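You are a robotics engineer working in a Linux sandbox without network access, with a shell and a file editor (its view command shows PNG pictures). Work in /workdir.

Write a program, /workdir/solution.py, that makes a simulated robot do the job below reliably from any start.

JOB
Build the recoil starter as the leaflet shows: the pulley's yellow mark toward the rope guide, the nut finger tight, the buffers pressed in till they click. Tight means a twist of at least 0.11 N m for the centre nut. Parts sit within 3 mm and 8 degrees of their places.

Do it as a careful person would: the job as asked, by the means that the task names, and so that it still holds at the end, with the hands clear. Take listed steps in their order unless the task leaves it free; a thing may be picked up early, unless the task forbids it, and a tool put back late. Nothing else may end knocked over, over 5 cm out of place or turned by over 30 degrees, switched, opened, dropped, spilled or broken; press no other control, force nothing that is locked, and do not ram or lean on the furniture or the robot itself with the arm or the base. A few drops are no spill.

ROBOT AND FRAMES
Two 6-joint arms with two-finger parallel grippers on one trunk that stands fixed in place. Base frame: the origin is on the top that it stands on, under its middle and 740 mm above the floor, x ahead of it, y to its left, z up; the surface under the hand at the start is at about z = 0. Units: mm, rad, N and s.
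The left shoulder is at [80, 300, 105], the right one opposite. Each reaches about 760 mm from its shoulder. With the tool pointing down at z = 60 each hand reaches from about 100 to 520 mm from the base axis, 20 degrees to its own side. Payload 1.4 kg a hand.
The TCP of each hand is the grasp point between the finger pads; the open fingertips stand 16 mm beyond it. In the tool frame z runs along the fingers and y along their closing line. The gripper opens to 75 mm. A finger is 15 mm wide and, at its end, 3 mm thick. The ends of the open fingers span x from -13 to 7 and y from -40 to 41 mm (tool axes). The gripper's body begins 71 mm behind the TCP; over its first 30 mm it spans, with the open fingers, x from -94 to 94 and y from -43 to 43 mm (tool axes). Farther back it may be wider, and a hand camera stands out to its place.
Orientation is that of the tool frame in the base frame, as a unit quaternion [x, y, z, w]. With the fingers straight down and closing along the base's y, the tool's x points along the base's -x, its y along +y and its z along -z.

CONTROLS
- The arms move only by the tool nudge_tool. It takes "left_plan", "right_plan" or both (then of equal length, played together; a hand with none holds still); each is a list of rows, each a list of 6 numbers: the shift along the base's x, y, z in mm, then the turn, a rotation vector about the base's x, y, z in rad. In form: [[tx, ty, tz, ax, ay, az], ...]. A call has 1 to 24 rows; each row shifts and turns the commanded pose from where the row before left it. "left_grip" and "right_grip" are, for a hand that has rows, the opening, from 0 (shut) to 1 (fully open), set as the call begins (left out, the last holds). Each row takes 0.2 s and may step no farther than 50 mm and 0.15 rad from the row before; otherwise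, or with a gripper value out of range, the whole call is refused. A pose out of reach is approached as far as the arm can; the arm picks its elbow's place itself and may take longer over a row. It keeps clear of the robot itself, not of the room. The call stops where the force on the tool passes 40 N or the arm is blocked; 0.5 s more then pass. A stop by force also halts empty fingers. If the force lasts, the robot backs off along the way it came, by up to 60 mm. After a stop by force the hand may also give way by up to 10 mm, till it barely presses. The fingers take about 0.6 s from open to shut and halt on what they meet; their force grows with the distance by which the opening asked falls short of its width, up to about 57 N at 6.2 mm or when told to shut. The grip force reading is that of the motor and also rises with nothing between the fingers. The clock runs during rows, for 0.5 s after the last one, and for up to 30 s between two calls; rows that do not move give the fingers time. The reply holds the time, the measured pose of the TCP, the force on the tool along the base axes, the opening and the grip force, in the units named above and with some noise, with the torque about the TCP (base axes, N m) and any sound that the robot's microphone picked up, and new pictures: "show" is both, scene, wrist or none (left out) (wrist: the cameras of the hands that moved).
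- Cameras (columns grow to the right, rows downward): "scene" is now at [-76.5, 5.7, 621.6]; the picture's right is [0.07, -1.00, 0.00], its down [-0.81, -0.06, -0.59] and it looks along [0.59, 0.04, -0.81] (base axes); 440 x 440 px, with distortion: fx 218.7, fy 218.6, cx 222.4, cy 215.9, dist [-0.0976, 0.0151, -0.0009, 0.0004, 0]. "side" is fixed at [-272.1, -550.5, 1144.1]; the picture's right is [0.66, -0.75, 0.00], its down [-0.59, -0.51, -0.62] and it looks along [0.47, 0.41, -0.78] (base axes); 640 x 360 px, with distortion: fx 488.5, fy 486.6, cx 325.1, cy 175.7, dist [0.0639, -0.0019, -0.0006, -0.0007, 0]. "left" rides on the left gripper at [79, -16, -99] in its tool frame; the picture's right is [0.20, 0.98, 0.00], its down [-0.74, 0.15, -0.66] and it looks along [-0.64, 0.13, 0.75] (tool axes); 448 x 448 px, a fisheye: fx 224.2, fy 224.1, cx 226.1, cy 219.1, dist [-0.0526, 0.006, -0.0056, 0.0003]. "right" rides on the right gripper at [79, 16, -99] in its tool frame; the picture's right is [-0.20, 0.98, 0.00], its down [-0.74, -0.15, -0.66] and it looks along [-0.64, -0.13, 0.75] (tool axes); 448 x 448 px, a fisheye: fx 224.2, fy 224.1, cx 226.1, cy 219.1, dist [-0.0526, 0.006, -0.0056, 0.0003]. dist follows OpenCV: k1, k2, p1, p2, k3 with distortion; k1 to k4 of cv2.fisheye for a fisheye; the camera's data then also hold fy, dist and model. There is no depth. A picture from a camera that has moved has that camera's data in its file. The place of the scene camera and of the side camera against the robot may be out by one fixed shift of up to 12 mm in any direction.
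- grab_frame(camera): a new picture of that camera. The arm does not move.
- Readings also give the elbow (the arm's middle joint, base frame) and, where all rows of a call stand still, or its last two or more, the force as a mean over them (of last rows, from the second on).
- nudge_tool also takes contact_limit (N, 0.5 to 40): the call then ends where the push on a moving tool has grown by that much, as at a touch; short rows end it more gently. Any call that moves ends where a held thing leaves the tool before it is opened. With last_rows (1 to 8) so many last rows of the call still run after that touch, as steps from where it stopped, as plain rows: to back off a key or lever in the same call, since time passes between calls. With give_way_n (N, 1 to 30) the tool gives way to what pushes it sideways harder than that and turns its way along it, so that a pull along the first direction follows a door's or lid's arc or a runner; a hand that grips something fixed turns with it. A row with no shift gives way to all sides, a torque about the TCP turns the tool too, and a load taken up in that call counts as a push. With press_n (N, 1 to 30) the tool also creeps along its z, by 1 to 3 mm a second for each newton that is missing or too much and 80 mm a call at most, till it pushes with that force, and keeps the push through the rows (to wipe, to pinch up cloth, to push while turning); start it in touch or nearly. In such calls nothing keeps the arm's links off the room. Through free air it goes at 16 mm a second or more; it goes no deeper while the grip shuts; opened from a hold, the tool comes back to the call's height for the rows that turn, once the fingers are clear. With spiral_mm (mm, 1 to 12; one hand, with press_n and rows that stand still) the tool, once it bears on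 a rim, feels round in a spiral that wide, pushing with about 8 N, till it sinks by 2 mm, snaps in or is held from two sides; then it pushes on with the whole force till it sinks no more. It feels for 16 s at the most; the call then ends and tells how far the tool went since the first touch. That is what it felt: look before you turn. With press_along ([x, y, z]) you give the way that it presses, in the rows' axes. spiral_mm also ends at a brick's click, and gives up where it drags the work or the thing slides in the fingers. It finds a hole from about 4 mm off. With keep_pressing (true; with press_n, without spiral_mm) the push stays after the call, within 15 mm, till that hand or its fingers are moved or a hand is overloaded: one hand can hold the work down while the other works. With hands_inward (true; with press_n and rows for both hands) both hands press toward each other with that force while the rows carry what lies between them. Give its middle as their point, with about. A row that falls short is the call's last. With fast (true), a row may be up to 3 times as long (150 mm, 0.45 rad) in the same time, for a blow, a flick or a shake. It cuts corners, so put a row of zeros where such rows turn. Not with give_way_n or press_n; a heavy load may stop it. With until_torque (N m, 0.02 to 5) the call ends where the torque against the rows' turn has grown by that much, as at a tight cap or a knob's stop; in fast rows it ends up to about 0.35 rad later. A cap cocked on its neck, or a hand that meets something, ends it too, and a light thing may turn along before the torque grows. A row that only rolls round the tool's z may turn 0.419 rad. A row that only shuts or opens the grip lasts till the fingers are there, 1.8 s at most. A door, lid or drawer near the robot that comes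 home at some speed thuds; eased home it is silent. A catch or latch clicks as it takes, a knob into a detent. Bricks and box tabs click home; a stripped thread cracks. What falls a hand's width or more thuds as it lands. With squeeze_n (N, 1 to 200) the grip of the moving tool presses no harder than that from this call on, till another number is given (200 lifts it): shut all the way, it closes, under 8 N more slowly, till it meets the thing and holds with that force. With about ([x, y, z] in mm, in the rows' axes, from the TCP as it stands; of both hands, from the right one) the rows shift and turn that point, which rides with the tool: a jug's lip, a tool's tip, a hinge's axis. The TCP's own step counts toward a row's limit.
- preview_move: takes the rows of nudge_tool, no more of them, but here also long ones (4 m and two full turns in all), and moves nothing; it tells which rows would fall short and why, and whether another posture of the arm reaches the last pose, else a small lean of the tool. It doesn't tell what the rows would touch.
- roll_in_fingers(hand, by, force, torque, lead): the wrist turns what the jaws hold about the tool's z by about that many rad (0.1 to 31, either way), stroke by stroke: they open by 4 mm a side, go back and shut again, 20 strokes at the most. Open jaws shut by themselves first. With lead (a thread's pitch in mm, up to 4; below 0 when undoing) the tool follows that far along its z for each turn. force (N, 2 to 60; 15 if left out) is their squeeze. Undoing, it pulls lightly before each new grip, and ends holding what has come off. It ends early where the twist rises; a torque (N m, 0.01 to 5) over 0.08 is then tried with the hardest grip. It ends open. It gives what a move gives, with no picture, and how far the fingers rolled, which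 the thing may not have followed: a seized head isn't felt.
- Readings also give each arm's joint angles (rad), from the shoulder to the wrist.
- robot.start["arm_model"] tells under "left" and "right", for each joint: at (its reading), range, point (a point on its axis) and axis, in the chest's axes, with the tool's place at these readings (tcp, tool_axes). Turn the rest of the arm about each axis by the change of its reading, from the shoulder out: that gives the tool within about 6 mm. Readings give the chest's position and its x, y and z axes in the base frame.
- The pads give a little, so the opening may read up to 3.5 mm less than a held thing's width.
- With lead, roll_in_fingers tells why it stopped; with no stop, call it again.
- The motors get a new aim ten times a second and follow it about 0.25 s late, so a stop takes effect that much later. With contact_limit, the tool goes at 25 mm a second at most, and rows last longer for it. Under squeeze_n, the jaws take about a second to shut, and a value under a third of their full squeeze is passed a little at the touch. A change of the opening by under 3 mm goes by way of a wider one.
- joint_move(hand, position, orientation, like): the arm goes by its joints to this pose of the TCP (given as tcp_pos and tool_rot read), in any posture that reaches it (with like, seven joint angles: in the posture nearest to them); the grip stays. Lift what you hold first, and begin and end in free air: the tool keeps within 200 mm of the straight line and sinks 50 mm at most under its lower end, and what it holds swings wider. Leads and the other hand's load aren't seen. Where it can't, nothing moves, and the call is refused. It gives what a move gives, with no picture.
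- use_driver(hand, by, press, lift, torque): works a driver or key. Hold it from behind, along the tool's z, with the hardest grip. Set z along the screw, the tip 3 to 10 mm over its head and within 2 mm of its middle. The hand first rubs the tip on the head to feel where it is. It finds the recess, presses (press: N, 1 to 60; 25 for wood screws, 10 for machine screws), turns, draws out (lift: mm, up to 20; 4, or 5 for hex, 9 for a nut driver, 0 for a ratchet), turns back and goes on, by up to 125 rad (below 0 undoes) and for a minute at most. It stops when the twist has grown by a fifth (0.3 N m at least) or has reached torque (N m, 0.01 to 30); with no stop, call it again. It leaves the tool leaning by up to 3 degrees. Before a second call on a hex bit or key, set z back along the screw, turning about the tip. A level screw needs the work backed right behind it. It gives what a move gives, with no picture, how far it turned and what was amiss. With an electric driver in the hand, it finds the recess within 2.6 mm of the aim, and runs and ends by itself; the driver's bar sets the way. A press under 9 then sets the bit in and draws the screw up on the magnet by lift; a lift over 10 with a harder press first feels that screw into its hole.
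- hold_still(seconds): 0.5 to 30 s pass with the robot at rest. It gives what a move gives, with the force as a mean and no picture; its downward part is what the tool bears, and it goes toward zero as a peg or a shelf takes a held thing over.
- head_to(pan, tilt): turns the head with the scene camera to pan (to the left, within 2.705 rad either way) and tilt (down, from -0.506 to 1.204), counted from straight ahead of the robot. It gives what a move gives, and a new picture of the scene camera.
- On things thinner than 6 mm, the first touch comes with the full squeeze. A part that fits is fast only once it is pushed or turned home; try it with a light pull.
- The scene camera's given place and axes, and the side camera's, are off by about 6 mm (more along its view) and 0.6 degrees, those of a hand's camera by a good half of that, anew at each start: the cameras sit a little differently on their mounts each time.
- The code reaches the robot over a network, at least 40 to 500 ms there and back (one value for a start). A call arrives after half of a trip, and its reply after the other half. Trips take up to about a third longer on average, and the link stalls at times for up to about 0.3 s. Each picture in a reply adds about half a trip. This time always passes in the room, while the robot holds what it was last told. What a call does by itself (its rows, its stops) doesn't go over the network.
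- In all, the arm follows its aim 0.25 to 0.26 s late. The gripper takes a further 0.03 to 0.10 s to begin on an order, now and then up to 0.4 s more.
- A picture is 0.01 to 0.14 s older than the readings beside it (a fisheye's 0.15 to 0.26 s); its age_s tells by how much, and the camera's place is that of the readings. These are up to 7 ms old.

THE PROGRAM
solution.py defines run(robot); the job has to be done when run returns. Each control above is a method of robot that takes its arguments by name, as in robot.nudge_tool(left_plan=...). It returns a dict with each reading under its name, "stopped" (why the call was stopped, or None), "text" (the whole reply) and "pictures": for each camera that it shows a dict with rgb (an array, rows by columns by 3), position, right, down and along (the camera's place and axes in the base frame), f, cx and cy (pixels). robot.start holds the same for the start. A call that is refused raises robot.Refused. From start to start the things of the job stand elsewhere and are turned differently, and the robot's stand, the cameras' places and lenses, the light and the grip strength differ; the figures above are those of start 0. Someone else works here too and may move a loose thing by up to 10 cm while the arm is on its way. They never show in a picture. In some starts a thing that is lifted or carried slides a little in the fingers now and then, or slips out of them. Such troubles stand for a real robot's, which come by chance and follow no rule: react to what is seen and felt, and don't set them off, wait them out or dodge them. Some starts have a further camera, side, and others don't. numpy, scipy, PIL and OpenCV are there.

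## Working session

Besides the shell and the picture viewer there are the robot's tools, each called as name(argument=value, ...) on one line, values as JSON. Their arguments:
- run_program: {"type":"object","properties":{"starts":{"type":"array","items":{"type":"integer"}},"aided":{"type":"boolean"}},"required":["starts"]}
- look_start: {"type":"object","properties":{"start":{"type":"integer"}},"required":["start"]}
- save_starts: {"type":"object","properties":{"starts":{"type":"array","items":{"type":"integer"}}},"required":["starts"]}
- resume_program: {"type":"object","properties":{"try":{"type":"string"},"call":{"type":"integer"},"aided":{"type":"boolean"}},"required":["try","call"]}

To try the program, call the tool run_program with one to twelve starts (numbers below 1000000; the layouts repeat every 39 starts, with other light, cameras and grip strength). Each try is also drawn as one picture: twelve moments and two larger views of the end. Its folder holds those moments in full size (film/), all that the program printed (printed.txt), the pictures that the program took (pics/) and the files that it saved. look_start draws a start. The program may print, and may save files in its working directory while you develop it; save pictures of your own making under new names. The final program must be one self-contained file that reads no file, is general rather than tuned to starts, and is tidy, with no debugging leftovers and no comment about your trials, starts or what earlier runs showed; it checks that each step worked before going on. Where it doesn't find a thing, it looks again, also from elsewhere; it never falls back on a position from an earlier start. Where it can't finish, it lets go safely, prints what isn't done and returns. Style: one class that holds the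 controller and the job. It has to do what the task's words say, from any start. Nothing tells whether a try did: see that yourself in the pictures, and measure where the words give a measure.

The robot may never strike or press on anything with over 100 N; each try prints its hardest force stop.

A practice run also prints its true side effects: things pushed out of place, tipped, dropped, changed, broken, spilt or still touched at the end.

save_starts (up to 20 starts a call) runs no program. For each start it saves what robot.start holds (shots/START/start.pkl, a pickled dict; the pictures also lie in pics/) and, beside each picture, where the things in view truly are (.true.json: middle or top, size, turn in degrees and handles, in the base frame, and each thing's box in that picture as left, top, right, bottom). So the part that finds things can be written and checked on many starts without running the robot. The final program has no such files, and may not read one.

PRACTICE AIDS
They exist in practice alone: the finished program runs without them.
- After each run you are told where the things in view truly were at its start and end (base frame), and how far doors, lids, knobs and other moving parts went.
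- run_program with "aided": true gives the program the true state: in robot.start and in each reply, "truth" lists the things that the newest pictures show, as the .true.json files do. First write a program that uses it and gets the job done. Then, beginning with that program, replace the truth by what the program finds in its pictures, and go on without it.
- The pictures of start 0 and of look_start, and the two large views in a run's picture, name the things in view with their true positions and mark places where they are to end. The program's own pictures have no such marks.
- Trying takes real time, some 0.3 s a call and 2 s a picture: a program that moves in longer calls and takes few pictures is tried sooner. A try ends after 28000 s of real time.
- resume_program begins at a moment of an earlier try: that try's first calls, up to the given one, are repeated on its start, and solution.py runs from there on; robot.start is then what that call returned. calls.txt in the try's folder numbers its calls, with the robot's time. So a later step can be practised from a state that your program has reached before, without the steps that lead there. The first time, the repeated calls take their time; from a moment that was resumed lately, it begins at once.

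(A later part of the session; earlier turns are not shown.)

```bash
cd /workdir && head -c 29000 src/m_control.py
```

```text
# ---------------------------------------------------------------- the robot and the job

TRAVEL_HEIGHT, HOVER = 135.0, 25.0
SQUEEZE, TIGHT, INCH = 35, 0.2, 4 * DEG
ARM_SCATTER = spread(0.55, 0.55, 0.55, 0.13, 0.13, 0.13)
TRANSFER = 3.0
ROUTES = [(-50, 600, 0), (75, 600, 0), *itertools.product((TRAVEL_HEIGHT, 175), (600, 340, 240, 150), [0]),
          *itertools.product([160], (600, 340, 220), [0.5])]
FEELERS = [(0.0, 0.0)] + [(r * np.cos(a), r * np.sin(a)) for r in (1.3, 2.6) for a in np.array([0, 2, 4, 1, 3, 5]) * np.pi / 3]


class Trouble(Exception):
    """A step has not worked."""


class NoWay(Trouble):
    """A move cannot be made; nothing has moved."""


class StarterBuilder:
    def __init__(self, robot):
        self.robot, self.reply = robot, robot.start
        self.error = {hand: USUAL_ERROR for hand in HANDS}
        self.sightings = {hand: [] for hand in HANDS}
        self.bias = {hand: np.zeros(3) for hand in HANDS}
        self.mount = dict(MOUNT)
        self.command = {hand: self.reading(hand) for hand in HANDS}
        self.housing = self.held = self.working = self.clue = None
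        self.hands, self.handled, self.tight = [], set(), False
        self.clicks, self.clutter, self.failures, self.hints = 0, [], [], []
        self.leaflet = [shift(x) @ LEAFLET for x in (-70, -35, 0, 35, 70)]
        self.things = [SimpleNamespace(kind=kind, pose=None, score=0.0, fresh=False, fitted=False)
                       for kind in KIND for _ in range(KIND[kind].count)]

    # ------------------------------------------------------------ moving

    def reading(self, hand):
        pose = shift(*(self.reply[hand + "_tcp_pos"] - self.bias[hand]))
        pose[:3, :3] = Rotation.from_quat(self.reply[hand + "_tool_rot"]).as_matrix()
        return pose

    def tool(self, hand):
        return self.to_world(hand, self.reading(hand))

    def to_world(self, hand, pose):
        return true_tool(hand, backward(hand, pose), self.error[hand])

    def joints(self, hand, pose):
        return true_joints(hand, pose, self.error[hand])

    def to_read(self, hand, pose):
        q = self.joints(hand, tipped(hand, pose, self.error[hand]))
        if leeway(q) < 0:
            raise NoWay("a pose is out of reach")
        return forward(hand, q)

    def gap(self, hand):
        return self.reply[hand + "_finger_gap"]

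    def send(self, hand, path, gap=None, stride=40.0, rest=1, **options):
        """Commands the poses (as the motors read them) one after the other. Gives why it stopped, if it did."""
        rows = []
        for pose in path:
            step = step_between(self.command[hand], pose)
            count = int(max(np.linalg.norm(step[:3]) / stride, np.linalg.norm(step[3:]) / 0.145)) + 1
            rows += [(step / count).tolist()] * count
            self.command[hand] = pose
        rows += [[0.0] * 6] * rest
        if gap is not None:
            options[hand + "_grip"] = float(np.clip(gap / FULL_GAP, 0, 1))
        for first in range(0, len(rows), 24):
            self.reply = self.robot.nudge_tool(**{hand + "_plan": rows[first:first + 24]}, **options)
            self.clicks += "heard: snap" in self.reply["text"]
            if self.reply["stopped"]:
                self.command[hand] = self.reading(hand)
                break
        if self.held and self.gap(self.held.hand) < max(self.held.gap - 4, 0.4 * self.held.gap):
            self.held.gap, self.clue = 0.0, carry(self.tool(self.held.hand), TIP * Z)
            raise Trouble(f"the {self.held.part.kind} has slipped")
        return self.reply["stopped"]

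    def move(self, hand, pose, **options):
        return self.send(hand, [self.to_read(hand, pose)], **options)

    def lag(self, hand, pose):
        """The step from the tool to that pose, reckoned at the held part or else at the fingertips."""
        focus = self.held.pose if self.held else shift(z=TIP)
        return step_between(self.tool(hand) @ focus, tipped(hand, pose, self.error[hand]) @ focus)

    def trim(self, hand, lag):
        """Makes the next commands allow for this lag. Small turns are left alone: the wrist sticks."""
        if np.linalg.norm(lag[3:]) > 0.022:
            self.command[hand] = self.reading(hand)
        else:
            self.command[hand] = shift(*-lag[:3] * (0.7 + 0.3 * ramp(abs(lag[:3]), 1, 3))) @ self.command[hand]

    def descend(self, hand, goal, heights, tolerance):
        """Comes down through free air to these heights over the goal. Never turning back, the joints lag steadily."""
        pushed = 0.0
        for height in [*heights, *heights[-1:] * 4]:
            self.move(hand, shift(z=height) @ goal, stride=6)
            lag = self.lag(hand, shift(z=height) @ goal)
            if height == heights[-1]:
                if lag[2] < -2.5 and pushed > 7:
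                    raise Trouble("something is in the hand's way")
                if np.linalg.norm(lag[:2]) < tolerance and lag[2] > -1:
                    return
                lag[2] *= lag[2] < -1
                pushed -= lag[2]
            self.trim(hand, lag)

    def lower(self, hand, goal, deepest):
        """Goes down toward the goal, always aiming a little below the tool, till it is held up. Gives its height over the goal."""
        height, stalls = -self.lag(hand, goal)[2], 0
        while stalls < 2 and height > deepest:
            aim = height - (9 if stalls else min(6, height - deepest + 2))
            self.move(hand, shift(z=aim) @ goal, stride=4)
            lag = self.lag(hand, goal)
            DEBUG('   lower', aim, -lag / UNITS, self.reply[hand + '_wrist_force'], self.reply['stopped'])
            stalls, height = (stalls + 1) * (height + lag[2] < 1.2), -lag[2]
            if not stalls:
                self.trim(hand, lag * [0.6, 0.6, 0, 0, 0, 0])
        return height

    def set_gap(self, hand, gap, **options):
        self.send(hand, [], gap, rest=3, **options)

    def room(self, hand, without=()):
        """What the hand has to keep clear of."""
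        things = [(BULK["bench"], np.eye(4)), (BULK["pole"], np.eye(4))]
        things += [(BULK["arm base"], shift(*arm_base(h)[:2] + self.error[h][10:12])) for h in HANDS] + self.clutter
        if hand and self.working != OTHER[hand]:
            things.append(([box(110, 70, -280, TIP)], self.tool(OTHER[hand])))
        if self.housing is not None:
            things.append((BULK["housing"] + BULK["surroundings"], self.housing))
            things += [(BULK["leaflet"], self.housing @ pose) for pose in self.leaflet]
        return room_of(things + [(BULK[t.kind], t.pose) for t in self.things if t.pose is not None
                                 and not any(t is other for other in without)])

    def change_to(self, hand):
        if self.working == OTHER[hand]:
            self.park(self.working)
        self.working = hand

    def travel(self, hand, goal, gap=None):
        """Takes the hand up, over everything on the bench and down to the goal."""
        self.change_to(hand)
        late = gap and gap > self.gap(hand) and clearances(self.room(hand), hand_balls(round(gap)), self.tool(hand)).min() < 6
        for _ in range(3):
            path = self.clear_route(hand, goal, self.gap(hand) if late or not gap else gap)
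            stopped = self.send(hand, [self.to_read(hand, pose) for pose in path[:0:-2][::-1]], None if late else gap)
            if not stopped or extent(self.tool(hand), path[-1]) < 20:
                break
            if "left the tool" not in stopped:
                raise Trouble("the hand was " + stopped)
        if late:
            self.set_gap(hand, gap)
        self.trim(hand, self.lag(hand, goal))

    def allowed(self, hand, path, onward):
        """Whether the robot would go along the path and onward without stopping short of its own body."""
        poses = [self.command[hand]] + [self.to_read(hand, pose) for pose in (*path[:0:-(len(path) // 22 + 1)][::-1], *onward)]
        rows = [step_between(a, b).tolist() for a, b in zip(poses, poses[1:])]
        answer = self.robot.preview_move(**{hand + "_plan": rows})["text"]
        if "would meet" in answer and "no clear posture" in answer:
            raise NoWay("the arm would meet the robot")
        return "would meet" not in answer

    def clear_route(self, hand, goal, gap, onward=()):
        """The lowest of the routes that keep the hand and its load well clear, or else the clearest."""
        room, balls, narrow = self.room(hand), hand_balls(round(gap)), []
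        if self.held:
            room = self.room(hand, [self.held.part])
            load = carry(self.held.pose, BODY[self.held.part.kind].corners[::3])
            balls = np.vstack([balls, np.c_[load, np.zeros(len(load))]])
        for shape in ROUTES:
            path = route(hand, self.tool(hand), tipped(hand, goal, self.error[hand]), *shape, self.error[hand])
            clear = np.array([clearances(room, balls, pose) for pose in path])
            gone = np.r_[0, np.cumsum([extent(a, b, 0) for a, b in zip(path, path[1:])])][:, None]
            wanted = np.minimum(np.minimum(clear[0] + 0.3 * gone, clear[-1] + 0.3 * (gone[-1] - gone)) - 2, 16)
            spare = (clear - wanted).min()
            if spare >= 0:
                if self.allowed(hand, path, onward):
                    return path
            elif (clear > np.minimum(wanted - 2, 2)).all():
                narrow.append((spare, path))
        for _, path in sorted(narrow, key=lambda pair: -pair[0]):
            if self.allowed(hand, path, onward):
                return path
        raise NoWay("there is no clear way")

    def passable(self, hand, gap, *poses):
        """Whether the hand can come down to the first pose and go on to the others, with some room to spare."""
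        self.change_to(hand)
        if abs(self.gap(hand) - gap) > 12:
            self.set_gap(hand, gap)
        try:
            inward = shift(*4 * unit((arm_base(hand) - poses[0][:3, 3])[:2]), -2)
            self.clear_route(hand, shift(z=HOVER) @ poses[0], gap, [inward @ pose for pose in poses])
        except NoWay:
            DEBUG('   vetoed', hand, poses[0][:3, 3], posture_of(hand, poses[0])[3:] / DEG, sys.exc_info()[1])
            self.failures.append((hand, poses[0], 100, 5 * DEG))
            return False
        return True

    def try_travel(self, hand, goal):
        try:
            self.travel(hand, goal, FULL_GAP)
        except Trouble:
            DEBUG('   no travel', hand, goal[:3, 3], sys.exc_info()[1])
            return False
        return True

    def park(self, hand, bearing=1.0):
        self.working = None
        self.travel(hand, within_reach(hand, [bearing * SIDE[hand], 130, 160, 0.3, 0, 0], 0.08, self.error[hand]))
        self.working = None

    def viewpoint(self, hand, point, distance, pitch=0.0, lean=0.0, roll=0.0):
        """A pose within reach, as near as may be to one that has the point that far ahead of the fingers."""
        bearing = heading(point - arm_base(hand))
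        for _ in range(4):
            axes = posture(hand, bearing, 0, 0, pitch, lean, roll)[:3, :3]
            wrist = point - axes @ (WRIST_TO_TCP + distance * Z) - arm_base(hand)
            bearing = heading(wrist)
        aim = [bearing, np.hypot(*wrist[:2]), point[2] - distance * axes[2, 2], pitch, lean, roll]
        return within_reach(hand, aim, 0.08, self.error[hand])

    # ------------------------------------------------------------ looking and calibrating

    def camera(self, hand, q, error=None):
        return true_tool(hand, q, self.error[hand] if error is None else error) @ self.mount[hand]

    def place_view(self, view):
        """Gives the view its place in the world, and what the hand itself hides in it."""
        view.pose = self.camera(view.hand, view.q)
        view.tool = view.pose @ inverse(self.mount[view.hand])
        view.blockers = [(FINGER[side], view.tool @ shift(y=side * view.gap / 2)) for side in (-1, 1)]
        return view

    def snapshot(self, hand, pause=6):
        self.send(hand, [], rest=pause)
        view = make_view(self.robot.grab_frame(camera=hand)["pictures"][hand])
        read = view.pose @ inverse(MOUNT[hand])
        self.bias[hand] += 0.3 * np.clip(self.reading(hand)[:3, 3] - read[:3, 3], -1, 1)
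        view.hand, view.q, view.gap = hand, backward(hand, read), self.gap(hand)
        return balanced(self.place_view(view))

    def look(self, hand):
        """A new picture from the hand's camera. Where it shows the housing, it corrects the arm's model too.

        Its drift is the small displacement of the housing that the model leaves in this posture.
        """
        for pause in (2, 10):
            view = self.snapshot(hand, pause)
            load = [(BODY[self.held.part.kind], view.tool @ self.held.pose)] if self.held else []
            others = load + [(body, pose) for body, pose in self.others()[1:] if body.radius > 20]
            found = housing_near(view, self.housing, others)
            if found.score < 0.27 or extent(found.pose, self.housing) < 12:
                break
        view.drift = np.eye(4)
        if self.note_housing(view, found):
            found = fit(HOUSING, self.housing, [view], ARM_SCATTER, (4, 3, 2, 1.5), others)
            view.drift = found.pose @ inverse(self.housing)
            if self.fitted("pulley") and extent(view.pose, self.housing, 0) < 270:
                self.follow_pulley(view, load)
        return view

    def pawls_on(self, thing):
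        return [t for t in self.things if (t.kind, thing.kind) == ("pawl", "pulley") and t.pose is not None
                and extent(t.pose, thing.pose, 0) < 36 and not (self.held and t is self.held.part)]

    def move_with_pawls(self, thing, pose):
        for pawl in self.pawls_on(thing):
            pawl.pose = pose @ inverse(thing.pose) @ pawl.pose
        thing.pose = pose

    def follow_pulley(self, view, load):
        """The pulley turns freely on its shaft: notes how it stands now, with the pawls that are on it."""
        pulley = self.fitted("pulley")[0]
        pawls = self.pawls_on(pulley)
        others = load + self.others(pulley, *pawls) + [(BODY["pawl"], t.pose) for t in pawls]
        expected = view.drift @ pulley.pose
        found = max((fit(BODY["pulley"], expected @ turn(angle * DEG * Z), [view], spread(0.7, 0.7, 0.15, 0.1, 0.1, 4),
                         others=others, anchor=expected) for angle in (0, -7, 7)), key=lambda f: f.score)
        if found.score > POOR_FIT:
            self.move_with_pawls(pulley, levelled(inverse(view.drift) @ found.pose, pulley.pose[2, 3]))
        DEBUG('  pulley', found.score, step_between(self.housing, pulley.pose) / UNITS, 'sd', np.linalg.inv(found.information + spread(.5, .5, .3, .1, .1, 40))[5, 5] ** .5 / DEG, TRUE(self, 'pulley'))

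    def note_housing(self, view, found):
        DEBUG('  housing', view.hand, *([found.score, found.count, step_between(self.housing, found.pose) / UNITS] if found else []))
        if not found or found.score < 0.27 or found.count < 80:
            return False
        self.sightings[view.hand].append(sighting(view, found))
        self.adjust_arm(view.hand)
        self.place_view(view)
        return True

    def adjust_arm(self, hand):
        """Fits the arm's errors, and with the first arm the housing's place too, to its sightings of the housing."""
        sightings = self.sightings[hand]
        del sightings[14:-10]
        weights = [np.linalg.cholesky(np.linalg.inv(2 * doubt + np.linalg.inv(ARM_SCATTER))).T for _, _, doubt in sightings]

        def unpacked(x):
            slide = x[-3:] * [200, 200, 1] * (not self.hands)
            return USUAL_ERROR + x[:-3] * ERROR_SIZE, stepped(self.housing, np.insert(slide, 2, np.zeros(3)))

        def misfit(x):
            error, housing = unpacked(x)
            return np.concatenate([x] + [weight @ step_between(self.camera(hand, q, error) @ seen, housing)
                                         for weight, (q, seen, _) in zip(weights, sightings)])

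        first = np.r_[(self.error[hand] - USUAL_ERROR) / ERROR_SIZE, 0, 0, 0]
        self.error[hand], self.housing = unpacked(robust_solution(misfit, first))

    def find_mount(self, hand, views):
        """Finds how the camera sits on the hand, from where its pictures show the open fingers."""
        view = SimpleNamespace(**vars(views[0]))
        view.rgb = np.uint8(np.percentile([v.rgb for v in views], 85, axis=0))
        view.pose, view.blockers = MOUNT[hand], []
        found = max((fit(OPEN_JAWS, shift(*depth * MOUNT[hand][:3, 2]), [view], spread(5, 5, 5, 0.1, 0.1, 0.1),
                         (20, 14, 10, 6, 4, 3, 2, 1.5)) for depth in (-12, -6, 0, 6, 12)), key=lambda f: f.score)
        DEBUG('mount', hand, found.score, step_between(np.eye(4), found.pose) / UNITS)
        self.mount[hand] = inverse(found.pose) @ MOUNT[hand]

    def find_housing(self):
        """Finds the housing with the head's camera, then with the nearer hand's."""
        picture = self.robot.start["pictures"]["scene"]
        for pan in (0.0, 0.7, -0.7, None):
            for point in red_patches(make_view(picture)):
                hand = "left" if point[1] > 0 else "right"
                self.travel(hand, self.viewpoint(hand, point, 150, 0.3))
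                view = self.snapshot(hand)
                found = housing_in(view, point)
                if found and found.score > 0.27:
                    self.housing = levelled(found.pose, 0)
                    self.note_housing(view, found)
                    return hand
            if pan is not None:
                picture = self.robot.head_to(pan=pan, tilt=0.95)["pictures"]["scene"]
        raise Trouble("the housing is nowhere to be seen")

    def calibrate(self, hand):
        """Finds an arm's errors from pictures of the housing, taken with the wrist at many angles."""
        views, middle = [], carry(self.housing, FLOOR * Z)
        for distance, *angles in ((150, 15, 0, 0), (135, 15, 0, 80), (125, 10, 0, -90), (125, 35, 0, 0),
                                  (125, 12, 22, -20), (125, 12, -22, 20), (105, 0, 0, 100)):
            if self.try_travel(hand, self.viewpoint(hand, middle, distance, *np.array(angles) * DEG)):
                views.append(self.snapshot(hand))
                self.note_housing(views[-1], housing_near(views[-1], self.housing))
        if len(self.sightings[hand]) < 3:
            raise Trouble("the housing cannot be made out")
        self.find_mount(hand, views)
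        self.adjust_arm(hand)
        for _ in range(3):
            views = [self.place_view(view) for view in views]
            if not self.hands:
                self.housing = max((self.housing @ quarter for quarter in QUARTERS),
                                   key=lambda pose: sum(notch_evidence(view, pose) for view in views))
            fits = [housing_near(view, self.housing) for view in views]
            self.sightings[hand] = [sighting(view, found) for view, found in zip(views, fits) if found.score > 0.27]
            self.adjust_arm(hand)
        DEBUG('calibrated', hand, np.array([f.score for f in fits]), np.array([extent(f.pose, self.housing) for f in fits]), (self.error[hand] - USUAL_ERROR)[:13] / ERROR_UNIT[:13])
        self.hands.append(hand)
        return views

    def survey(self, hand, earlier, count, height):
        """Pictures of the arm's side of the bench, from where they add most to the earlier ones."""
        points = carry(self.housing, grid(*WORK_AREA * 0.88, 22.0, 5.0).reshape(-1, 3))
        near, far = (np.linalg.norm((points - arm_base(h))[:, :2], axis=1) for h in (hand, OTHER[hand]))
        points = points[(55 < near) & (near < np.minimum(far + 40 + 300 * (OTHER[hand] not in self.hands), 700))]

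        def sharpness(view):
            ray = view.pose[:3, 3] - points
            scale = view.focal[0] * np.sqrt(ray[:, 2] / np.linalg.norm(ray, axis=1) ** 3)
            return 0.85 * ramp(scale, 0.3, 0.8) * visible(view, points, [(HOUSING, self.housing)])

        options, chosen, views = [], [], []
        for bearing, reach, roll in itertools.product(np.arange(-1.5, 1.6, 0.25), (140, 220, 310, 400), (-1.9, 0, 1.9)):
            pose = within_reach(hand, [bearing, reach, height, 0.15, 0, roll], 0.08, self.error[hand])
            if clearances(self.room(hand), hand_balls(FULL_GAP), pose).min() > 30:
                view = make_view(self.robot.start["pictures"][hand])
                view.hand, view.q, view.gap = hand, self.joints(hand, pose), FULL_GAP
                options.append(((roll, bearing * roll), pose, sharpness(self.place_view(view))))
        need = np.prod([np.ones(len(points))] + [1 - sharpness(view) for view in earlier], axis=0)
        for _ in range(min(count, len(options))):
            chosen.append(options.pop(np.argmax([need @ option[2] for option in options])))
            need = need * (1 - chosen[-1][2])
        for _, pose, _ in sorted(chosen, key=lambda option: option[0]):
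            if self.try_travel(hand, pose):
                views.append(self.look(hand))
        return views

    def find_leaflet(self, views):
        """Narrows down where the leaflet may stand."""
        foot = carry(self.housing @ LEAFLET, np.c_[np.linspace(-270, 270, 9), np.full(9, 30), np.zeros(9)])
        views = sorted(views, key=lambda view: -visible(view, foot).sum())[:6]
        found = max((fit(SHEET, self.housing @ pose, views, spread(30, 30, 2, 1, 1, 4), (20, 15, 10, 7, 5, 3, 2))
                     for pose in self.leaflet), key=lambda f: f.score)
        DEBUG('leaflet', found.score, step_between(LEAFLET, inverse(self.housing) @ found.pose) / UNITS)
        if found.score > GOOD_FIT:
            self.leaflet = [inverse(self.housing) @ found.pose]

    def find_clutter(self, views):
        """Notes tall things that are not of the kit: places well above the bench where no picture shows its wood."""
        points = carry(self.housing, grid(*WORK_AREA * 1.2, 6.0, 42.0))
        seen, wood = np.zeros((2, *points.shape[:2]))
        for view in views:
            ray = view.pose[:3, 3] - points
            shown = visible(view, points.reshape(-1, 3)).reshape(seen.shape) & (np.linalg.norm(ray, axis=-1) < 3 * ray[..., 2])
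            seen += shown
            wood += shown * (likeness(colours_at(view, points)[0], "black") < 0.3)
        known = distances(self.room(None), points.reshape(-1, 3)).min(0).reshape(seen.shape) < 22
        for patch in patches(ndimage.binary_opening((seen > 1) & (wood < 0.2 * seen), iterations=2)):
            middle, sides, angle = cv2.minAreaRect(np.float32(points[patch][:, :2]))
            DEBUG('clutter', np.array(middle), np.array(sides), known[patch].mean())
            if max(sides) < 140 and known[patch].mean() < 0.2:
                self.clutter.append(([box(*np.array(sides) / 2 + 5, 0, 66)], shift(*middle) @ turn(angle * DEG * Z)))

    def floors(self, kind=None):
        """The flat things on which a thing of that kind may lie."""
        return [(BULK["housing"][:2], self.housing)] + [
            (FLOORS[t.kind], t.pose) for t in self.things
            if t.kind in FLOORS and kind not in FLAT_THINGS and t.pose is not None and (t.fitted or t.kind in FLAT_THINGS)]

    def screens(self, boards=True):
        """The large things that can hide a part, as (body, pose)."""
        found = [(COLUMN, shift(*foot[:2])) for foot in (np.zeros(3), *map(arm_base, HANDS))]
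        found += [(BODY[t.kind], t.pose) for t in self.loose("parts board") + self.loose("shim board") if boards]
        return found + self.others() + [(SHEET, self.housing @ self.leaflet[len(self.leaflet) // 2])]

    def credible(self, kind, point, wanted):
        """Whether a loose thing of that kind may be at the point. One that isn't wanted now can't have gone far."""
        def apart(things):
            return min((np.linalg.norm((middle_of(kind, t.pose) - point)[:2]) for t in things), default=np.inf)

        if apart(self.fitted(kind)) < 12 or distances(room_of([(BULK["surroundings"], self.housing)]), point[None]).min() < 0:
            return False
        if self.in_housing(shift(*point)):
            return kind == wanted and kind in self.handled
        return kind == wanted or len(self.loose(kind) + self.fitted(kind)) < KIND[kind].count or apart(self.loose(kind)) < 130

    def recheck(self, thing, views, screens, wanted):
        """What new pictures make of a known thing. If they miss it, it is in doubt; only a wanted one is given up."""
        find = SimpleNamespace(kind=thing.kind, pose=thing.pose, score=thing.score, merit=0.0, fresh=False)
        chosen = best_views(views, thing.kind, top_of(thing.kind, thing.pose), screens)
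        if chosen:
            again = refit(thing.kind, thing.pose, chosen, screens, thing.kind == wanted)
            if again.score > (0.9 * GOOD_FIT if thing.kind == wanted else POOR_FIT):
                find.pose, find.score, find.merit, find.fresh = again.pose, again.score, again.merit, True
            else:
                find.score = POOR_FIT * (thing.kind != wanted)
        return [find] * bool(find.score)

    def seek(self, kind, places, views, screens, wanted):
        """The things of a kind that the pictures show at likely places. Uncertain ones are kept as hints."""
        finds = []
        for spot, yaw, answer in [place for place in places if self.credible(kind, place[0] + Z, wanted)][:KIND[kind].count + 4]:
            chosen = best_views(views, kind, spot + 6 * Z, screens)
            found = chosen and match(kind, spot, yaw, chosen, screens, self.floors(kind), kind == wanted)
            DEBUG('   cand', kind, spot, found and found.score)
            if not found or found.score < GOOD_FIT:
                self.hints.append(SimpleNamespace(kind=kind, spot=spot, score=answer + (found.score if found else 0.1)))
            elif self.credible(kind, middle_of(kind, found.pose), wanted):
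                finds.append(SimpleNamespace(kind=kind, pose=found.pose, score=found.score, merit=found.merit, fresh=True))
        return finds

    def take_stock(self, views, wanted=None, near=None):
        """Checks the loose things against new pictures, and seeks in them the wanted kind and what is missing."""
        points = carry(self.housing, grid(*WORK_AREA, CELL))
        behind = carry(inverse(self.screens()[-1][1]), points)
        free = (abs(behind[..., 0]) > 225) | (behind[..., 2] > 4)
        for kinds in (FLAT_THINGS, [kind for kind in KIND if kind not in FLAT_THINGS]):
            loose = [t for t in self.things if t.kind in kinds and not t.fitted]
            screens = self.screens(kinds is not FLAT_THINGS)
            if kinds is not FLAT_THINGS:
                points[..., 2] = ground(points, self.floors())
            finds = [find for t in loose if t.pose is not None for find in self.recheck(t, views, screens, wanted)]
            sought = [kind for kind in kinds if kind == wanted
                      or sum(f.kind == kind and f.score > GOOD_FIT for f in finds) < sum(t.kind == kind for t in loose)]
            rgb = mosaic(views, points + 7 * Z, screens) if sought else None
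            for kind in sought:
                places = [(points[cell], yaw + heading(self.housing[:, 0]), answer)
                          for cell, yaw, answer in likely_places(kind, rgb, free)]
                if kind == wanted and near is not None and BODY[kind].radius < 20 and not self.in_housing(shift(*near)):
                    places = [(np.r_[near[:2], ground(near, self.floors())], 0.0, 0.0)] + [
                        place for place in places if np.linalg.norm((place[0] - near)[:2]) > 2.5]
                finds += self.seek(kind, places, views, screens, wanted)
            self.assign(loose, finds)
        for thing in (t for t in self.loose("cassette") if t.fresh):
            thing.pose = with_tab(thing.pose, best_views(views, "cassette", top_of("cassette", thing.pose), screens), screens)

    def assign(self, things, finds):
        """Gives each thing the best find of its kind that is left. Those left over are kept as hints."""
        finds = [a for a in finds if not any(a.kind == b.kind and a.merit < b.merit and overlap(a, b) for b in finds)]
        for thing in things:
            thing.pose = None
        for find in sorted(finds, key=lambda f: -f.score):
            thing = next((t for t in things if t.kind == find.kind and t.pose is None), None)
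            if thing and not any(t.pose is not None and overlap(find, t) for t in things):
                vars(thing).update(vars(find))
            else:
                self.hints.append(SimpleNamespace(kind=find.kind, spot=middle_of(find.kind, find.pose), score=1 + find.score))
```

```bash
cd /workdir && tail -c +29001 src/m_control.py; cat src/c_parts.py
```

```text
# ---------------------------------------------------------------- the kit
# The housing's frame: z along the shaft from the bench up, the rope guide's notch toward -y.

PLATE_TOP, FLOOR, NOTCH, RIM, SHAFT_TOP, STUD_TOP, SOCKET = 18.0, 22.5, 37.0, 52.0, 68.2, 90.3, 52.0
PAWL_HOLE, HUB_TOP = 18.0, 23.3
PLATE = np.array([87.5, 71.5])
NUT_SEAT, THREAD, LEAD, FLAT = 78.8, 6.2, 1.0, np.pi / 3
PAWL_OUTLINE = np.array([[-4, -3], [0, -6], [3.5, -4.2], [5, 1], [2.5, 8], [-2, 15], [-6, 18], [-7, 17.3]])
HEXAGON = 8.0 * np.c_[np.sin(-np.arange(6) * np.pi / 3), np.cos(np.arange(6) * np.pi / 3)]


def housing_solid():
    shells = [shell(rounded_square(66, 14), PLATE_TOP, RIM),
              shell(rounded_square(62, 10), FLOOR, RIM, hole=True),
              shell(oblong(-6.5, 6.5, -67, -60), NOTCH, RIM, hole=True)]
    for x, y in SOCKET * np.array(CORNERS):
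        shells += [shell(circle(10.4, x, y), FLOOR, RIM - 0.8), shell(circle(5.8, x, y), RIM - 0.8, RIM + 2.9),
                   shell(circle(5, x, y), RIM - 12, RIM + 2.9, hole=True)]
    paint = [flat(oblong(-3, 3, -61, -43.5), FLOOR)]
    for k, x, (y, facing) in itertools.product(range(4), range(-40, 41, 8), ((-66, -Y), (-62, Y))):
        if k or abs(x) > 20:
            wall = turn(k * np.pi / 2 * Z)
            paint.append((carry(wall, np.insert(oblong(x - 1.6, x + 1.6, 26.3, 46), 1, y, 1)), carry(wall, facing)))
    return solid("red", shells, paint, 4.0, 0.8)


HOUSING = housing_solid()
SHAFT = solid("steel", [shell(circle(6.9), FLOOR, SHAFT_TOP - 2, (SHAFT_TOP, -1.8)),
                        shell(circle(2.8), SHAFT_TOP, STUD_TOP - 1, (STUD_TOP, -0.8))])
RING = solid("red", [shell(circle(30.5), FLOOR, FLOOR + 4), shell(circle(27), FLOOR, FLOOR + 4, hole=True),
                     shell(oblong(25, 32, -5, 5), FLOOR, FLOOR + 4, hole=True)], (), 20)
BODY = {
    "cassette": solid("black", [shell(circle(25.9), (0, -0.4), 0.5, 10.8), shell(oblong(24, 32.6, -3.6, 3.6), 0.5, 10.8),
                                shell(circle(7.6), 0, 11, hole=True)], [flat(circle(23), 10.4)], 2.0),
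    "disc": solid("steel", [shell(circle(26), 0, 1.5), shell(circle(7.5), 0, 1.5, hole=True)], (), 1.5, 0.4),
    "pulley": solid("white", [shell(circle(42), 0, 2.5), shell(circle(38), 2.5, 9), shell(circle(42), 9, 11.3),
                              shell(circle(27), 11.3, HUB_TOP), shell(circle(7.4), 0, HUB_TOP, hole=True)],
                    [flat(circle(3.2, x, 0), HUB_TOP) for x in (-PAWL_HOLE, PAWL_HOLE)]
                    + [flat(oblong(-3.5, 3.5, -41, -28), 11.3)], 2.0),
    "pawl": solid("green", [shell(PAWL_OUTLINE, 0, 8), shell(circle(2.6), (-9, -1.0), -8, 0)], (), 1.0, 0.3),
    "bush": solid("brass", [shell(circle(9.75), 0, 8, (9, -1.0)), shell(circle(7.3), 0, 9, hole=True)], (), 1.0, 0.3),
    "retainer": solid("black", [shell(circle(24), 0, 2), shell(circle(10.5), 2, 11),
                                shell(circle(3.5), 0, 11, hole=True)]),
    "nut": solid("steel", [shell(HEXAGON, 0, 12), shell(circle(3.5), 0, 12, hole=True)], (), 1.0, 0.3, True),
    "guide": solid("brass", [shell(oblong(-10, 10, -7.5, -2.5), 0, 18), shell(oblong(-10, 10, 2.5, 7.5), 0, 18),
                             shell(oblong(-6, 6, -3, 3), 3, 18)], (), 1.0, 0.3),
    "baffle": solid("black", [shell(rounded_square(66, 14), 0, 2.7), shell(circle(48.9), 2.7, 15),
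                              shell(circle(44.8), 0, 15, hole=True)]
                    + [shell(circle(8, x, y), 0, 2.7, hole=True) for x, y in SOCKET * np.array(CORNERS)], (), 3.0, 0.6),
    "buffer": solid("blue", [shell(circle(4.6), (0, -1.2), 1.5, 10), shell(circle(9.2), (10, -1.0), 11, 20, (21, -1.0))],
                    (), 1.0, 0.3),
    "shim board": solid("pale", [shell(oblong(-36, 36, -36, 36), 0, 11), shell(oblong(11, 19, -28, 28), 11, 18),
                                 shell(oblong(-19, -11, -28, 28), 11, 18)], (), 2.5, 0.8),
    "parts board": solid("pale", [shell(oblong(-90, 90, -56, 56), 0, 18)], (), 4.0, 1.2),
}
SHEET = solid("white", [shell(oblong(-210, 210, 0, 310), -4, 0)], (), 10, 1.0)
CASSETTE_DRUM = solid("black", [shell(circle(27), 0, 11.5)], (), 50, 1.0)
COLUMN = solid("black", [shell(circle(45), 0, 400)], (), 50, 5.0)


def kind_of(count=1, order=24, rests=(), stands=(np.eye(4),), reversible=False, step=30, entry=0.0, drop=0.0):
    """order: how often it looks the same in a full turn; rests: turns by which it can lie other than upright;
    stands: those in which it may be laid down; entry: how far over its seat it meets what guides it there;
    drop: how far over its seat it is let go."""
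    return SimpleNamespace(count=count, order=order, rests=[np.eye(4), *rests], stands=stands, reversible=reversible,
                           step=step * DEG, entry=entry - drop, drop=drop)


QUARTERS = [turn(k * np.pi / 2 * Z) for k in range(4)]
ON_SIDE, ON_FLANK, UPSIDE_DOWN = turn(np.pi / 2 * X), turn(np.pi / 2 * Y), turn(np.pi * X)
PAWL_ON_BACK, PAWL_ON_BELLY = (turn(-np.pi / 2 * Y) @ turn(angle * DEG * Z) for angle in (-8.4, 160.5))
KIND = {
    "cassette": kind_of(order=1, step=15, entry=68),
    "disc": kind_of(entry=57, drop=4),
    "pulley": kind_of(order=1, step=12, entry=55.5),
    "pawl": kind_of(2, 1, [PAWL_ON_BACK, PAWL_ON_BELLY, UPSIDE_DOWN], [PAWL_ON_BACK, UPSIDE_DOWN], entry=9),
    "bush": kind_of(rests=[ON_SIDE], stands=[np.eye(4), ON_SIDE], reversible=True, entry=32),
    "retainer": kind_of(entry=22),
    "nut": kind_of(order=6, rests=[ON_FLANK], stands=[np.eye(4), ON_FLANK], reversible=True, step=20, entry=5.5),
    "guide": kind_of(order=2, rests=[ON_SIDE, ON_FLANK], entry=18),
    "baffle": kind_of(order=4, entry=28),
    "buffer": kind_of(4, rests=[ON_SIDE, UPSIDE_DOWN], stands=[ON_SIDE], entry=10),
    "shim board": kind_of(order=2),
    "parts board": kind_of(order=2),
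}
FLAT_THINGS = ("parts board", "shim board", "baffle")

# The leaflet's steps in their order, with the parts' seats on the housing; those of the pawls are on the pulley.
SEATS = {
    "cassette": [shift(z=FLOOR)],
    "disc": [shift(z=FLOOR + 11)],
    "pulley": [shift(z=FLOOR + 12.5)],
    "pawl": [half @ shift(PAWL_HOLE, 0, HUB_TOP) for half in QUARTERS[::2]],
    "bush": [shift(z=FLOOR + 12.5 + HUB_TOP)],
    "retainer": [shift(z=NUT_SEAT - 11)],
    "nut": [shift(z=NUT_SEAT + THREAD) @ turn(angle * DEG * Z) for angle in (0, 15, 30, 45)],
    "guide": [shift(0, -64, NOTCH - 3)],
    "baffle": [shift(z=RIM)],
    "buffer": [shift(x, y, RIM - 7) for x, y in SOCKET * np.array(CORNERS)],
}
```

```bash
cd /workdir && W=190 ./lg 41 34 325 | grep -v 'lower\|CK\|] housing\|cand' | head -70
```

```text
[c328] pulley 0.61 [-0.33 -0.42 35. 0. 0. 0.13] sd 0.60 [([290,-110,48],-91,0)]
[c328] located pawl 0.60 [ 80.54 -63.62 4.38] tilt 91.06 [([406,-49,4],-8,90),([96,-65,4],-100,90)]
[c328] misfit pawl [-194.82 22.15 -53.59 69.94 -75.09 -80.93]
[c328] plan pawl inf []
[c329] vetoed right [ 77.83 -53.54 17.92] [-14.95 1.22 -4.57] there is no clear way
[c329] plan pawl inf []
[c329] TROUBLE there is no way to take the pawl
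[c335] pulley 0.57 [-0.41 -0.46 35. 0. 0. 0.07] sd 0.62 [([290,-110,48],-91,0)]
[c340] located pawl 0.64 [ 81.02 -63.85 4.69] tilt 89.64 [([406,-49,4],-8,90),([96,-65,4],-100,90)]
[c340] misfit pawl [-194.36 22.01 -53.06 66.89 -75.48 -80.93]
[c340] plan pawl inf []
[c340] plan pawl 109.00 [('r',0,'b',2,[-15,1,-5],20),('r',62,'l',2,[-1,-15,87],20),('r',62,'l',18,[39,25,39],36.5),('r',1,'s',18,[-12,44,-74],36.5)]
[c340] TROUBLE there is no way to take the pawl
[c351] pulley 0.61 [-0.44 -0.45 35. 0. 0. 0.1 ] sd 0.60 [([290,-110,48],-91,0)]
[c351] located pawl 0.65 [ 80.26 -63.87 4.62] tilt 90.29 [([406,-49,4],-8,90),([96,-65,4],-100,90)]
[c351] misfit pawl [-195.02 21.95 -53.18 68.02 -75.32 -80.38]
[c351] plan pawl inf []
[c351] plan pawl 112.30 [('r',0,'b',2,[-15,1,-5],20),('r',62,'l',2,[-1,-15,87],20),('r',62,'l',18,[39,25,39],36.5),('r',1,'s',18,[-12,44,-74],36.5)]
[c351] TROUBLE there is no way to take the pawl
[c357] pulley 0.60 [-0.44 -0.54 35. 0. 0. 0.07] sd 0.60 [([290,-110,48],-91,0)]
[c362] located pawl 0.64 [ 80.55 -63.74 3.99] tilt 91.02 [([406,-49,4],-8,90),([96,-65,4],-100,90)]
[c362] misfit pawl [-194.77 22.19 -53.8 68.25 -76.22 -80.12]
[c362] plan pawl inf []
[c362] plan pawl 110.80 [('r',0,'b',2,[-15,1,-5],20),('r',62,'l',2,[-1,-15,87],20),('r',62,'l',18,[39,25,39],36.5),('r',1,'s',18,[-12,44,-74],36.5)]
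[c362] TROUBLE there is no way to take the pawl
[c373] pulley 0.58 [-0.51 -0.66 35. 0. 0. -0.17] sd 0.60 [([290,-110,48],-91,0)]
[c373] located pawl 0.63 [ 80.93 -64.08 4.37] tilt 90.43 [([406,-49,4],-8,90),([96,-65,4],-100,90)]
[c373] misfit pawl [-194.46 21.97 -53.45 67.66 -76.1 -80.91]
[c373] plan pawl inf []
[c374] vetoed right [ 77.69 -57.46 17.23] [-0. -0. -6.26] there is no clear way
[c374] plan pawl 108.00 [('r',0,'b',2,[-15,1,-5],20),('r',62,'l',2,[-1,-15,87],20),('r',62,'l',18,[39,25,39],36.5),('r',1,'s',18,[-11,44,-74],36.5)]
[c374] TROUBLE there is no way to take the pawl
[c380] pulley 0.60 [-0.39 -0.47 35. 0. 0. 0.18] sd 0.64 [([290,-110,48],-91,0)]
[c385] located pawl 0.63 [ 80.65 -63.55 3.9 ] tilt 90.26 [([406,-49,4],-8,90),([96,-65,4],-100,90)]
[c385] misfit pawl [-194.72 22.31 -53.92 67.9 -75.69 -81.11]
[c385] plan pawl inf []
[c385] plan pawl 108.90 [('r',0,'b',2,[-15,1,-5],20),('r',62,'l',2,[-1,-15,87],20),('r',62,'l',18,[39,25,39],36.5),('r',1,'s',18,[-12,44,-73],36.5)]
[c385] TROUBLE there is no way to take the pawl
[c389] END [('pawl',False),('pawl',False),('bush',False),('retainer',False),('nut',False),('guide',False),('baffle',False),('buffer',False),('buffer',False),('buffer',False),('buffer',False)
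```

```bash
cd /workdir && W=190 ./lg 41 6 420 | grep -v '] pulley\|CK\|] housing\|cand' | head -60; cat src/e_room.py; cat tools/why.py
```

```text
[c421] no travel right [ 68.7 -145.6 66.66] there is no clear way
[c422] no travel right [ 77.82 -166. 62.02] the arm would meet the robot
[c422] no travel right [ 69.2 -148.55 96.51] there is no clear way
[c427] located pawl 0.69 [ 67.44 -139.37 4.04] tilt 89.21 [([72,-139,4],120,90),([297,-126,58],-88,0)]
[c427] misfit pawl [-221.29 -40.13 -54.15 43.84 90.82 82.59]
[c428] vetoed right [ 75.21 -144.37 18.28] [12.55 8.28 32.88] there is no clear way
[c429] vetoed right [ 75.84 -145.56 17.92] [ 6.82 13.39 -117.3 ] the arm would meet the robot
[c436] vetoed left [ 74.16 -142.4 17.23] [-0. 0. 23.95] there is no clear way
[c440] plan pawl 16.50 [('r',0,'b',24,[2,-36,-86],17.2),('r',20,'l',24,[8,35,76],17.2),('r',20,'l',2,[-14,5,-19],20),('r',37,'l',2,[-8,12,-56],20),('l',37,'l',19,[-6,-37,94],36.5),('l',1,'s'
[c445] hover 0.58 91 [0.6 0.42 0.01 0.05 0.03 0.56]
[c453] gripped 0.10 0.10 [ 1.87 -0.31 0.62 0.21 0.74 0.55]
[c455] TROUBLE the fingers have missed the pawl
[c462] no travel right [ 75.08 -161.41 52.89] the arm would meet the robot
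[c462] no travel right [ 68.84 -147.52 86.64] there is no clear way
[c467] located pawl 0.70 [ 76.69 -132.29 4.91] tilt 89.99 [([81,-132,4],109,90),([297,-126,58],-88,0)]
[c467] misfit pawl [-210.99 -32.7 -53.27 51.29 85.24 74.93]
[c468] vetoed right [ 83.44 -138.59 18.28] [13.52 6.55 25.39] there is no clear way
[c477] vetoed left [ 82.76 -136.47 17.23] [-0. -0. 13.49] there is no clear way
[c481] plan pawl 18.00 [('r',0,'b',29,[-18,-32,58],17.2),('r',20,'l',29,[-3,36,-85],17.2),('r',20,'l',2,[-14,5,-19],20),('r',37,'l',2,[-8,12,-56],20),('l',37,'l',19,[-6,-37,94],36.5),('l',1,
[c487] hover 0.71 86 [ 0.7 0.04 -0.01 -0. 0.03 0.13]
[c495] gripped 0.10 6.10 [-1.67 0.79 0.99 -0.37 -1.42 -0.08]
[c497] TROUBLE the fingers have missed the pawl
[c509] located pawl 0.60 [ 95.22 -144.64 3.98] tilt 90.46 [([98,-145,4],136,90),([297,-126,58],-88,0)]
[c509] misfit pawl [-195.63 -47.01 -53.17 -23.14 -100.06 83.43]
[c509] plan pawl inf []
[c509] plan pawl inf []
[c509] TROUBLE there is no way to take the pawl
[c520] located pawl 0.67 [ 94.73 -143.74 2.23] tilt 85.21 [([98,-145,4],136,90),([297,-126,58],-88,0)]
[c520] misfit pawl [-195.37 -46.7 -53.38 -2.65 -94.67 78.3 ]
[c520] plan pawl inf []
[c520] plan pawl inf []
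[c520] TROUBLE there is no way to take the pawl
[c531] located pawl 0.66 [ 94.43 -144.08 3.3 ] tilt 84.97 [([98,-145,4],136,90),([297,-126,58],-88,0)]
[c531] misfit pawl [-195.64 -47.1 -52.39 -2.94 -94.63 79.21]
[c531] plan pawl inf []
[c531] plan pawl inf []
[c531] TROUBLE there is no way to take the pawl
[c542] located pawl 0.63 [ 94.12 -143.96 3.4 ] tilt 84.73 [([98,-145,4],136,90),([297,-126,58],-88,0)]
[c542] misfit pawl [-196.06 -46.96 -52.34 -3.82 -94.35 79.4 ]
[c542] plan pawl inf []
[c542] plan pawl inf []
[c542] TROUBLE there is no way to take the pawl
[c547] END [('pawl',False),('bush',False),('retainer',False),('nut',False),('guide',False),('baffle',False),('buffer',False),('buffer',False),('buffer',False),('buffer',False),('shim board',
# ---------------------------------------------------------------- keeping clear

def box(half_x, half_y, bottom, top, x=0.0, y=0.0, corner=0.0, wall=1e4):
    return x, y, (bottom + top) / 2, half_x, half_y, (top - bottom) / 2, corner, wall


def drum(radius, bottom, top, x=0.0, y=0.0, wall=1e4):
    return box(radius, radius, bottom, top, x, y, radius, wall)


BULK = {
    "housing": [box(*PLATE, 0, PLATE_TOP), box(62, 62, 0, FLOOR, corner=10), box(66, 66, 0, RIM, corner=14, wall=4),
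                box(11, 14, 0, 29, x=-77), box(11, 14, 0, 29, x=77), drum(7, 0, SHAFT_TOP), drum(3, 0, STUD_TOP)]
    + [drum(10.4, 0, RIM + 1, x, y) for x, y in SOCKET * np.array(CORNERS)],
    "surroundings": [box(1500, 50, 0, 900, y=450), box(200, 260, 0, 230, 850, 130), box(200, 260, 0, 230, -850, 130),
                     box(46, 36, 0, 62, 465, -96), box(95, 140, 0, 28, 553, 15)],
    "leaflet": [box(213, 157, -20, 1, y=155)],
    "bench": [box(2000, 2000, -200, 0)],
    "pole": [drum(58, 0, 40), drum(38, 0, 700)],
    "arm base": [box(39, 103, 0, 4), drum(36, 0, 70), drum(42, 60, 170)],
    "cassette": [drum(26, 0, 11), box(5, 4, 0, 6.5, x=28)],
    "disc": [drum(26, 0, 1.5)],
    "pulley": [drum(42, 0, 11.3), drum(27, 0, HUB_TOP), drum(1.8, 0, 26, 20, 14), drum(1.8, 0, 26, -20, -14)],
    "pawl": [drum(5, 0, 8), drum(4.5, 0, 8, -1.5, 7), drum(3, 0, 8, -4, 14.5), drum(2.6, -9, 0)],
    "bush": [drum(10, 0, 9)],
    "retainer": [drum(24, 0, 2), drum(10.5, 0, 11)],
    "nut": [drum(7.5, 0, 12)],
    "guide": [box(10, 7.5, 0, 18)],
    "baffle": [box(66, 66, 0, 2.7, corner=14, wall=21), drum(62, 0, 2.7, wall=17), drum(48.9, 0, 15, wall=4.1)],
    "buffer": [drum(4.6, 0, 10), drum(9.5, 10, 21)],
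    "shim board": [box(36, 36, 0, 11), box(4, 28, 0, 18, x=15), box(4, 28, 0, 18, x=-15)],
    "parts board": [box(90, 56, 0, 18), box(75, 36, 0, 24)],
}
FLOORS = {"parts board": BULK["parts board"][:1], "shim board": [box(36, 36, 0, 11), box(19, 28, 0, 18)],
          "baffle": BULK["baffle"][:2], "cassette": BULK["cassette"][:1], "pulley": BULK["pulley"][:2],
          "retainer": BULK["retainer"][:1]}
LEAFLET = shift(0, 195, 4) @ turn(59 * DEG * X)
WORK_AREA = np.array([[-520, -400], [520, 280]])


def room_of(things):
    """The blocks of all things, each given as (blocks, pose), ready for distances()."""
    return SimpleNamespace(blocks=np.vstack([blocks for blocks, _ in things]),
                           frames=np.array([inverse(pose) for blocks, pose in things for _ in blocks]))


def distances(room, points):
    """Signed distance from each block (rows) to each point (columns)."""
    b = room.blocks[:, None]
    local = points @ room.frames[:, :3, :3].transpose(0, 2, 1) + room.frames[:, None, :3, 3]
    x, y, z = np.moveaxis(abs(local - b[..., :3]) - b[..., 3:6], -1, 0)

    def joined(u, v):
        return np.hypot(np.maximum(u, 0), np.maximum(v, 0)) + np.minimum(np.maximum(u, v), 0)

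    across = joined(x + b[..., 6], y + b[..., 6]) - b[..., 6]
    return joined(np.maximum(across, -across - b[..., 7]), z)


def clearances(room, balls, pose):
    return (distances(room, carry(pose, balls[:, :3])) - balls[:, 3]).min(1)


@functools.lru_cache(maxsize=None)
def hand_balls(gap):
    """Balls (x, y, z, radius) that stand for a hand with this opening, in the tool's frame."""
    balls = [(x, y, -82, 19) for x in (-79, -44, -8) for y in (-32, 0, 32)]
    balls += [(-90, y, -75, 5) for y in (-39, 39)]
    balls += [(-44, 0, -118, 38), (-44, 0, -166, 46), (79, 14, -103, 24), (79, -14, -103, 24),
              (50, 0, -128, 24), (14, 0, -138, 24)]
    for side in (-1, 1):
        rings = finger(side, gap).rings
        balls += [(x, side * (gap / 2 + y), z, 4) for x, z in ((-50, -37), (-60, -44), (-72, -49), (-82, -52), (-91, -55))
                  for y in (7, 15, -0.45 * z)]
        for z in (16, 14.3, 10, 5, -1, -8, -16, -25, -34, -44, -54):
            a, b, c, d = (np.array([np.interp(z, rings[:, 0, 2], rings[:, j, k]) for k in range(3)]) for j in range(4))
            for start, end in ((a, b), (d, c)):
                balls += [(*p, 0.045 * (TIP - z)) for p in np.linspace(start, end, 4 + int((TIP - z) / 16))]
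    return np.array(balls, float)


def extent(a, b, lever=120.0):
    step = step_between(a, b)
    return np.linalg.norm(step[:3]) + lever * np.linalg.norm(step[3:])


def within_reach(hand, aim, margin, error):
    """The tool's pose in that posture, drawn in or tipped forward as far as the joints' limits ask."""
    aim = np.array(aim, float)
    for _ in range(300):
        pose = posture(hand, *aim)
        q = true_joints(hand, pose, error)
        over = q - np.clip(q, JOINT_RANGE[:, 0] + margin, JOINT_RANGE[:, 1] - margin)
        if over[2]:
            aim[1] += 2 * np.sign(over[2])
        elif over.any():
            aim[3:] += 0.008 * np.sign(over[3:]) * [1, -SIDE[hand], -SIDE[hand]]
        else:
            break
    return pose


def tipped(hand, pose, error):
    """The pose, tipped about the fingertips as far as the wrist's pitch limit asks."""
    for _ in range(12):
        q = true_joints(hand, pose, error)
        over = q[3] - PITCH_LIMIT
        if over < 0.002:
            break
        tips = shift(*carry(pose, (TIP - 4) * Z))
        pose = tips @ turn(-0.45 * over * carry(turn(-SIDE[hand] * q[0] * Z), Y)) @ inverse(tips) @ pose
    return pose


def route(hand, start, goal, height, reach, swerve, error):
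    """Poses from start to goal: up to that height and off the arm's base, in to that reach while swerving
    toward straight ahead, across, out and down."""
    legs = []
    for pose in (start, goal):
        low = posture_of(hand, pose)
        nearest = np.linalg.norm((carry(pose, [TIP * Z, MOUNT[hand][:3, 3]]) - arm_base(hand))[:, :2], axis=1).min()
        high = np.r_[low[0], low[1] + max(140 - nearest, 0) * (low[2] < 100), max(start[2, 3], goal[2, 3], height), low[3:]]
        legs.append([low, high, np.r_[high[0] - np.clip(high[0], -swerve, swerve), min(high[1], reach), high[2:]]])
    knots, path = legs[0] + legs[1][::-1], [start]
    for a, b in zip(knots, knots[1:]):
        count = int(np.ceil(np.linalg.norm((b - a) * [b[1] + 60, 1, 1.3, 260, 260, 220]) / 15))
        path += [within_reach(hand, aim, 0.04, error) for aim in np.linspace(a, b, count + 1)[1:]]
    return path[:max(1, len(path) - 1)] + [goal]


from rv import *
def names(b,t):
    n=[]
    th=[('bench',BULK['bench']),('pole',BULK['pole']),('Lbase',BULK['arm base']),('Rbase',BULK['arm base'])]+[('clutter',c[0]) for c in b.clutter]+[('housing',BULK['housing']),('surr',BULK['surroundings'])]+[('leaf',BULK['leaflet'])]*len(b.leaflet)+[(x.kind,BULK[x.kind]) for x in b.things if x.pose is not None and x is not t]
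    return ['%s%d'%(k,j) for k,bl in th for j in range(len(bl))]
def why(b,t):
    N=names(b,t); room=b.room(None,[t]); print(t.kind,middle_of(t.kind,t.pose).round(),'y',t.pose[:3,1],'z',t.pose[:3,2],'low %.1f'%carry(t.pose,BODY[t.kind].corners)[:,2].min())
    for h in HANDS:
        out=[]
        for j,g in enumerate(GRASPS[t.kind]):
            T=t.pose@symmetries(t.kind)@g.pose; T=T[T[:,2,2]<-0.6]
            if not len(T): continue
            s=strain(h,T,25,b.error[h],0.02); T=T[np.isfinite(s)]
            if not len(T): continue
            c=max((min((clearances(room,hand_balls(round(g.width+5)),shift(z=u)@x) for u in(1.5,8,18)),key=min) for x in T),key=min)
            out.append('%d:%.1f/%.1f@%s'%(j,s.min(),c.min(),N[c.argmin()]))
        print('  ',h,*sorted(out,key=lambda o:-float(o.split("/")[1].split("@")[0]))[:6])
```

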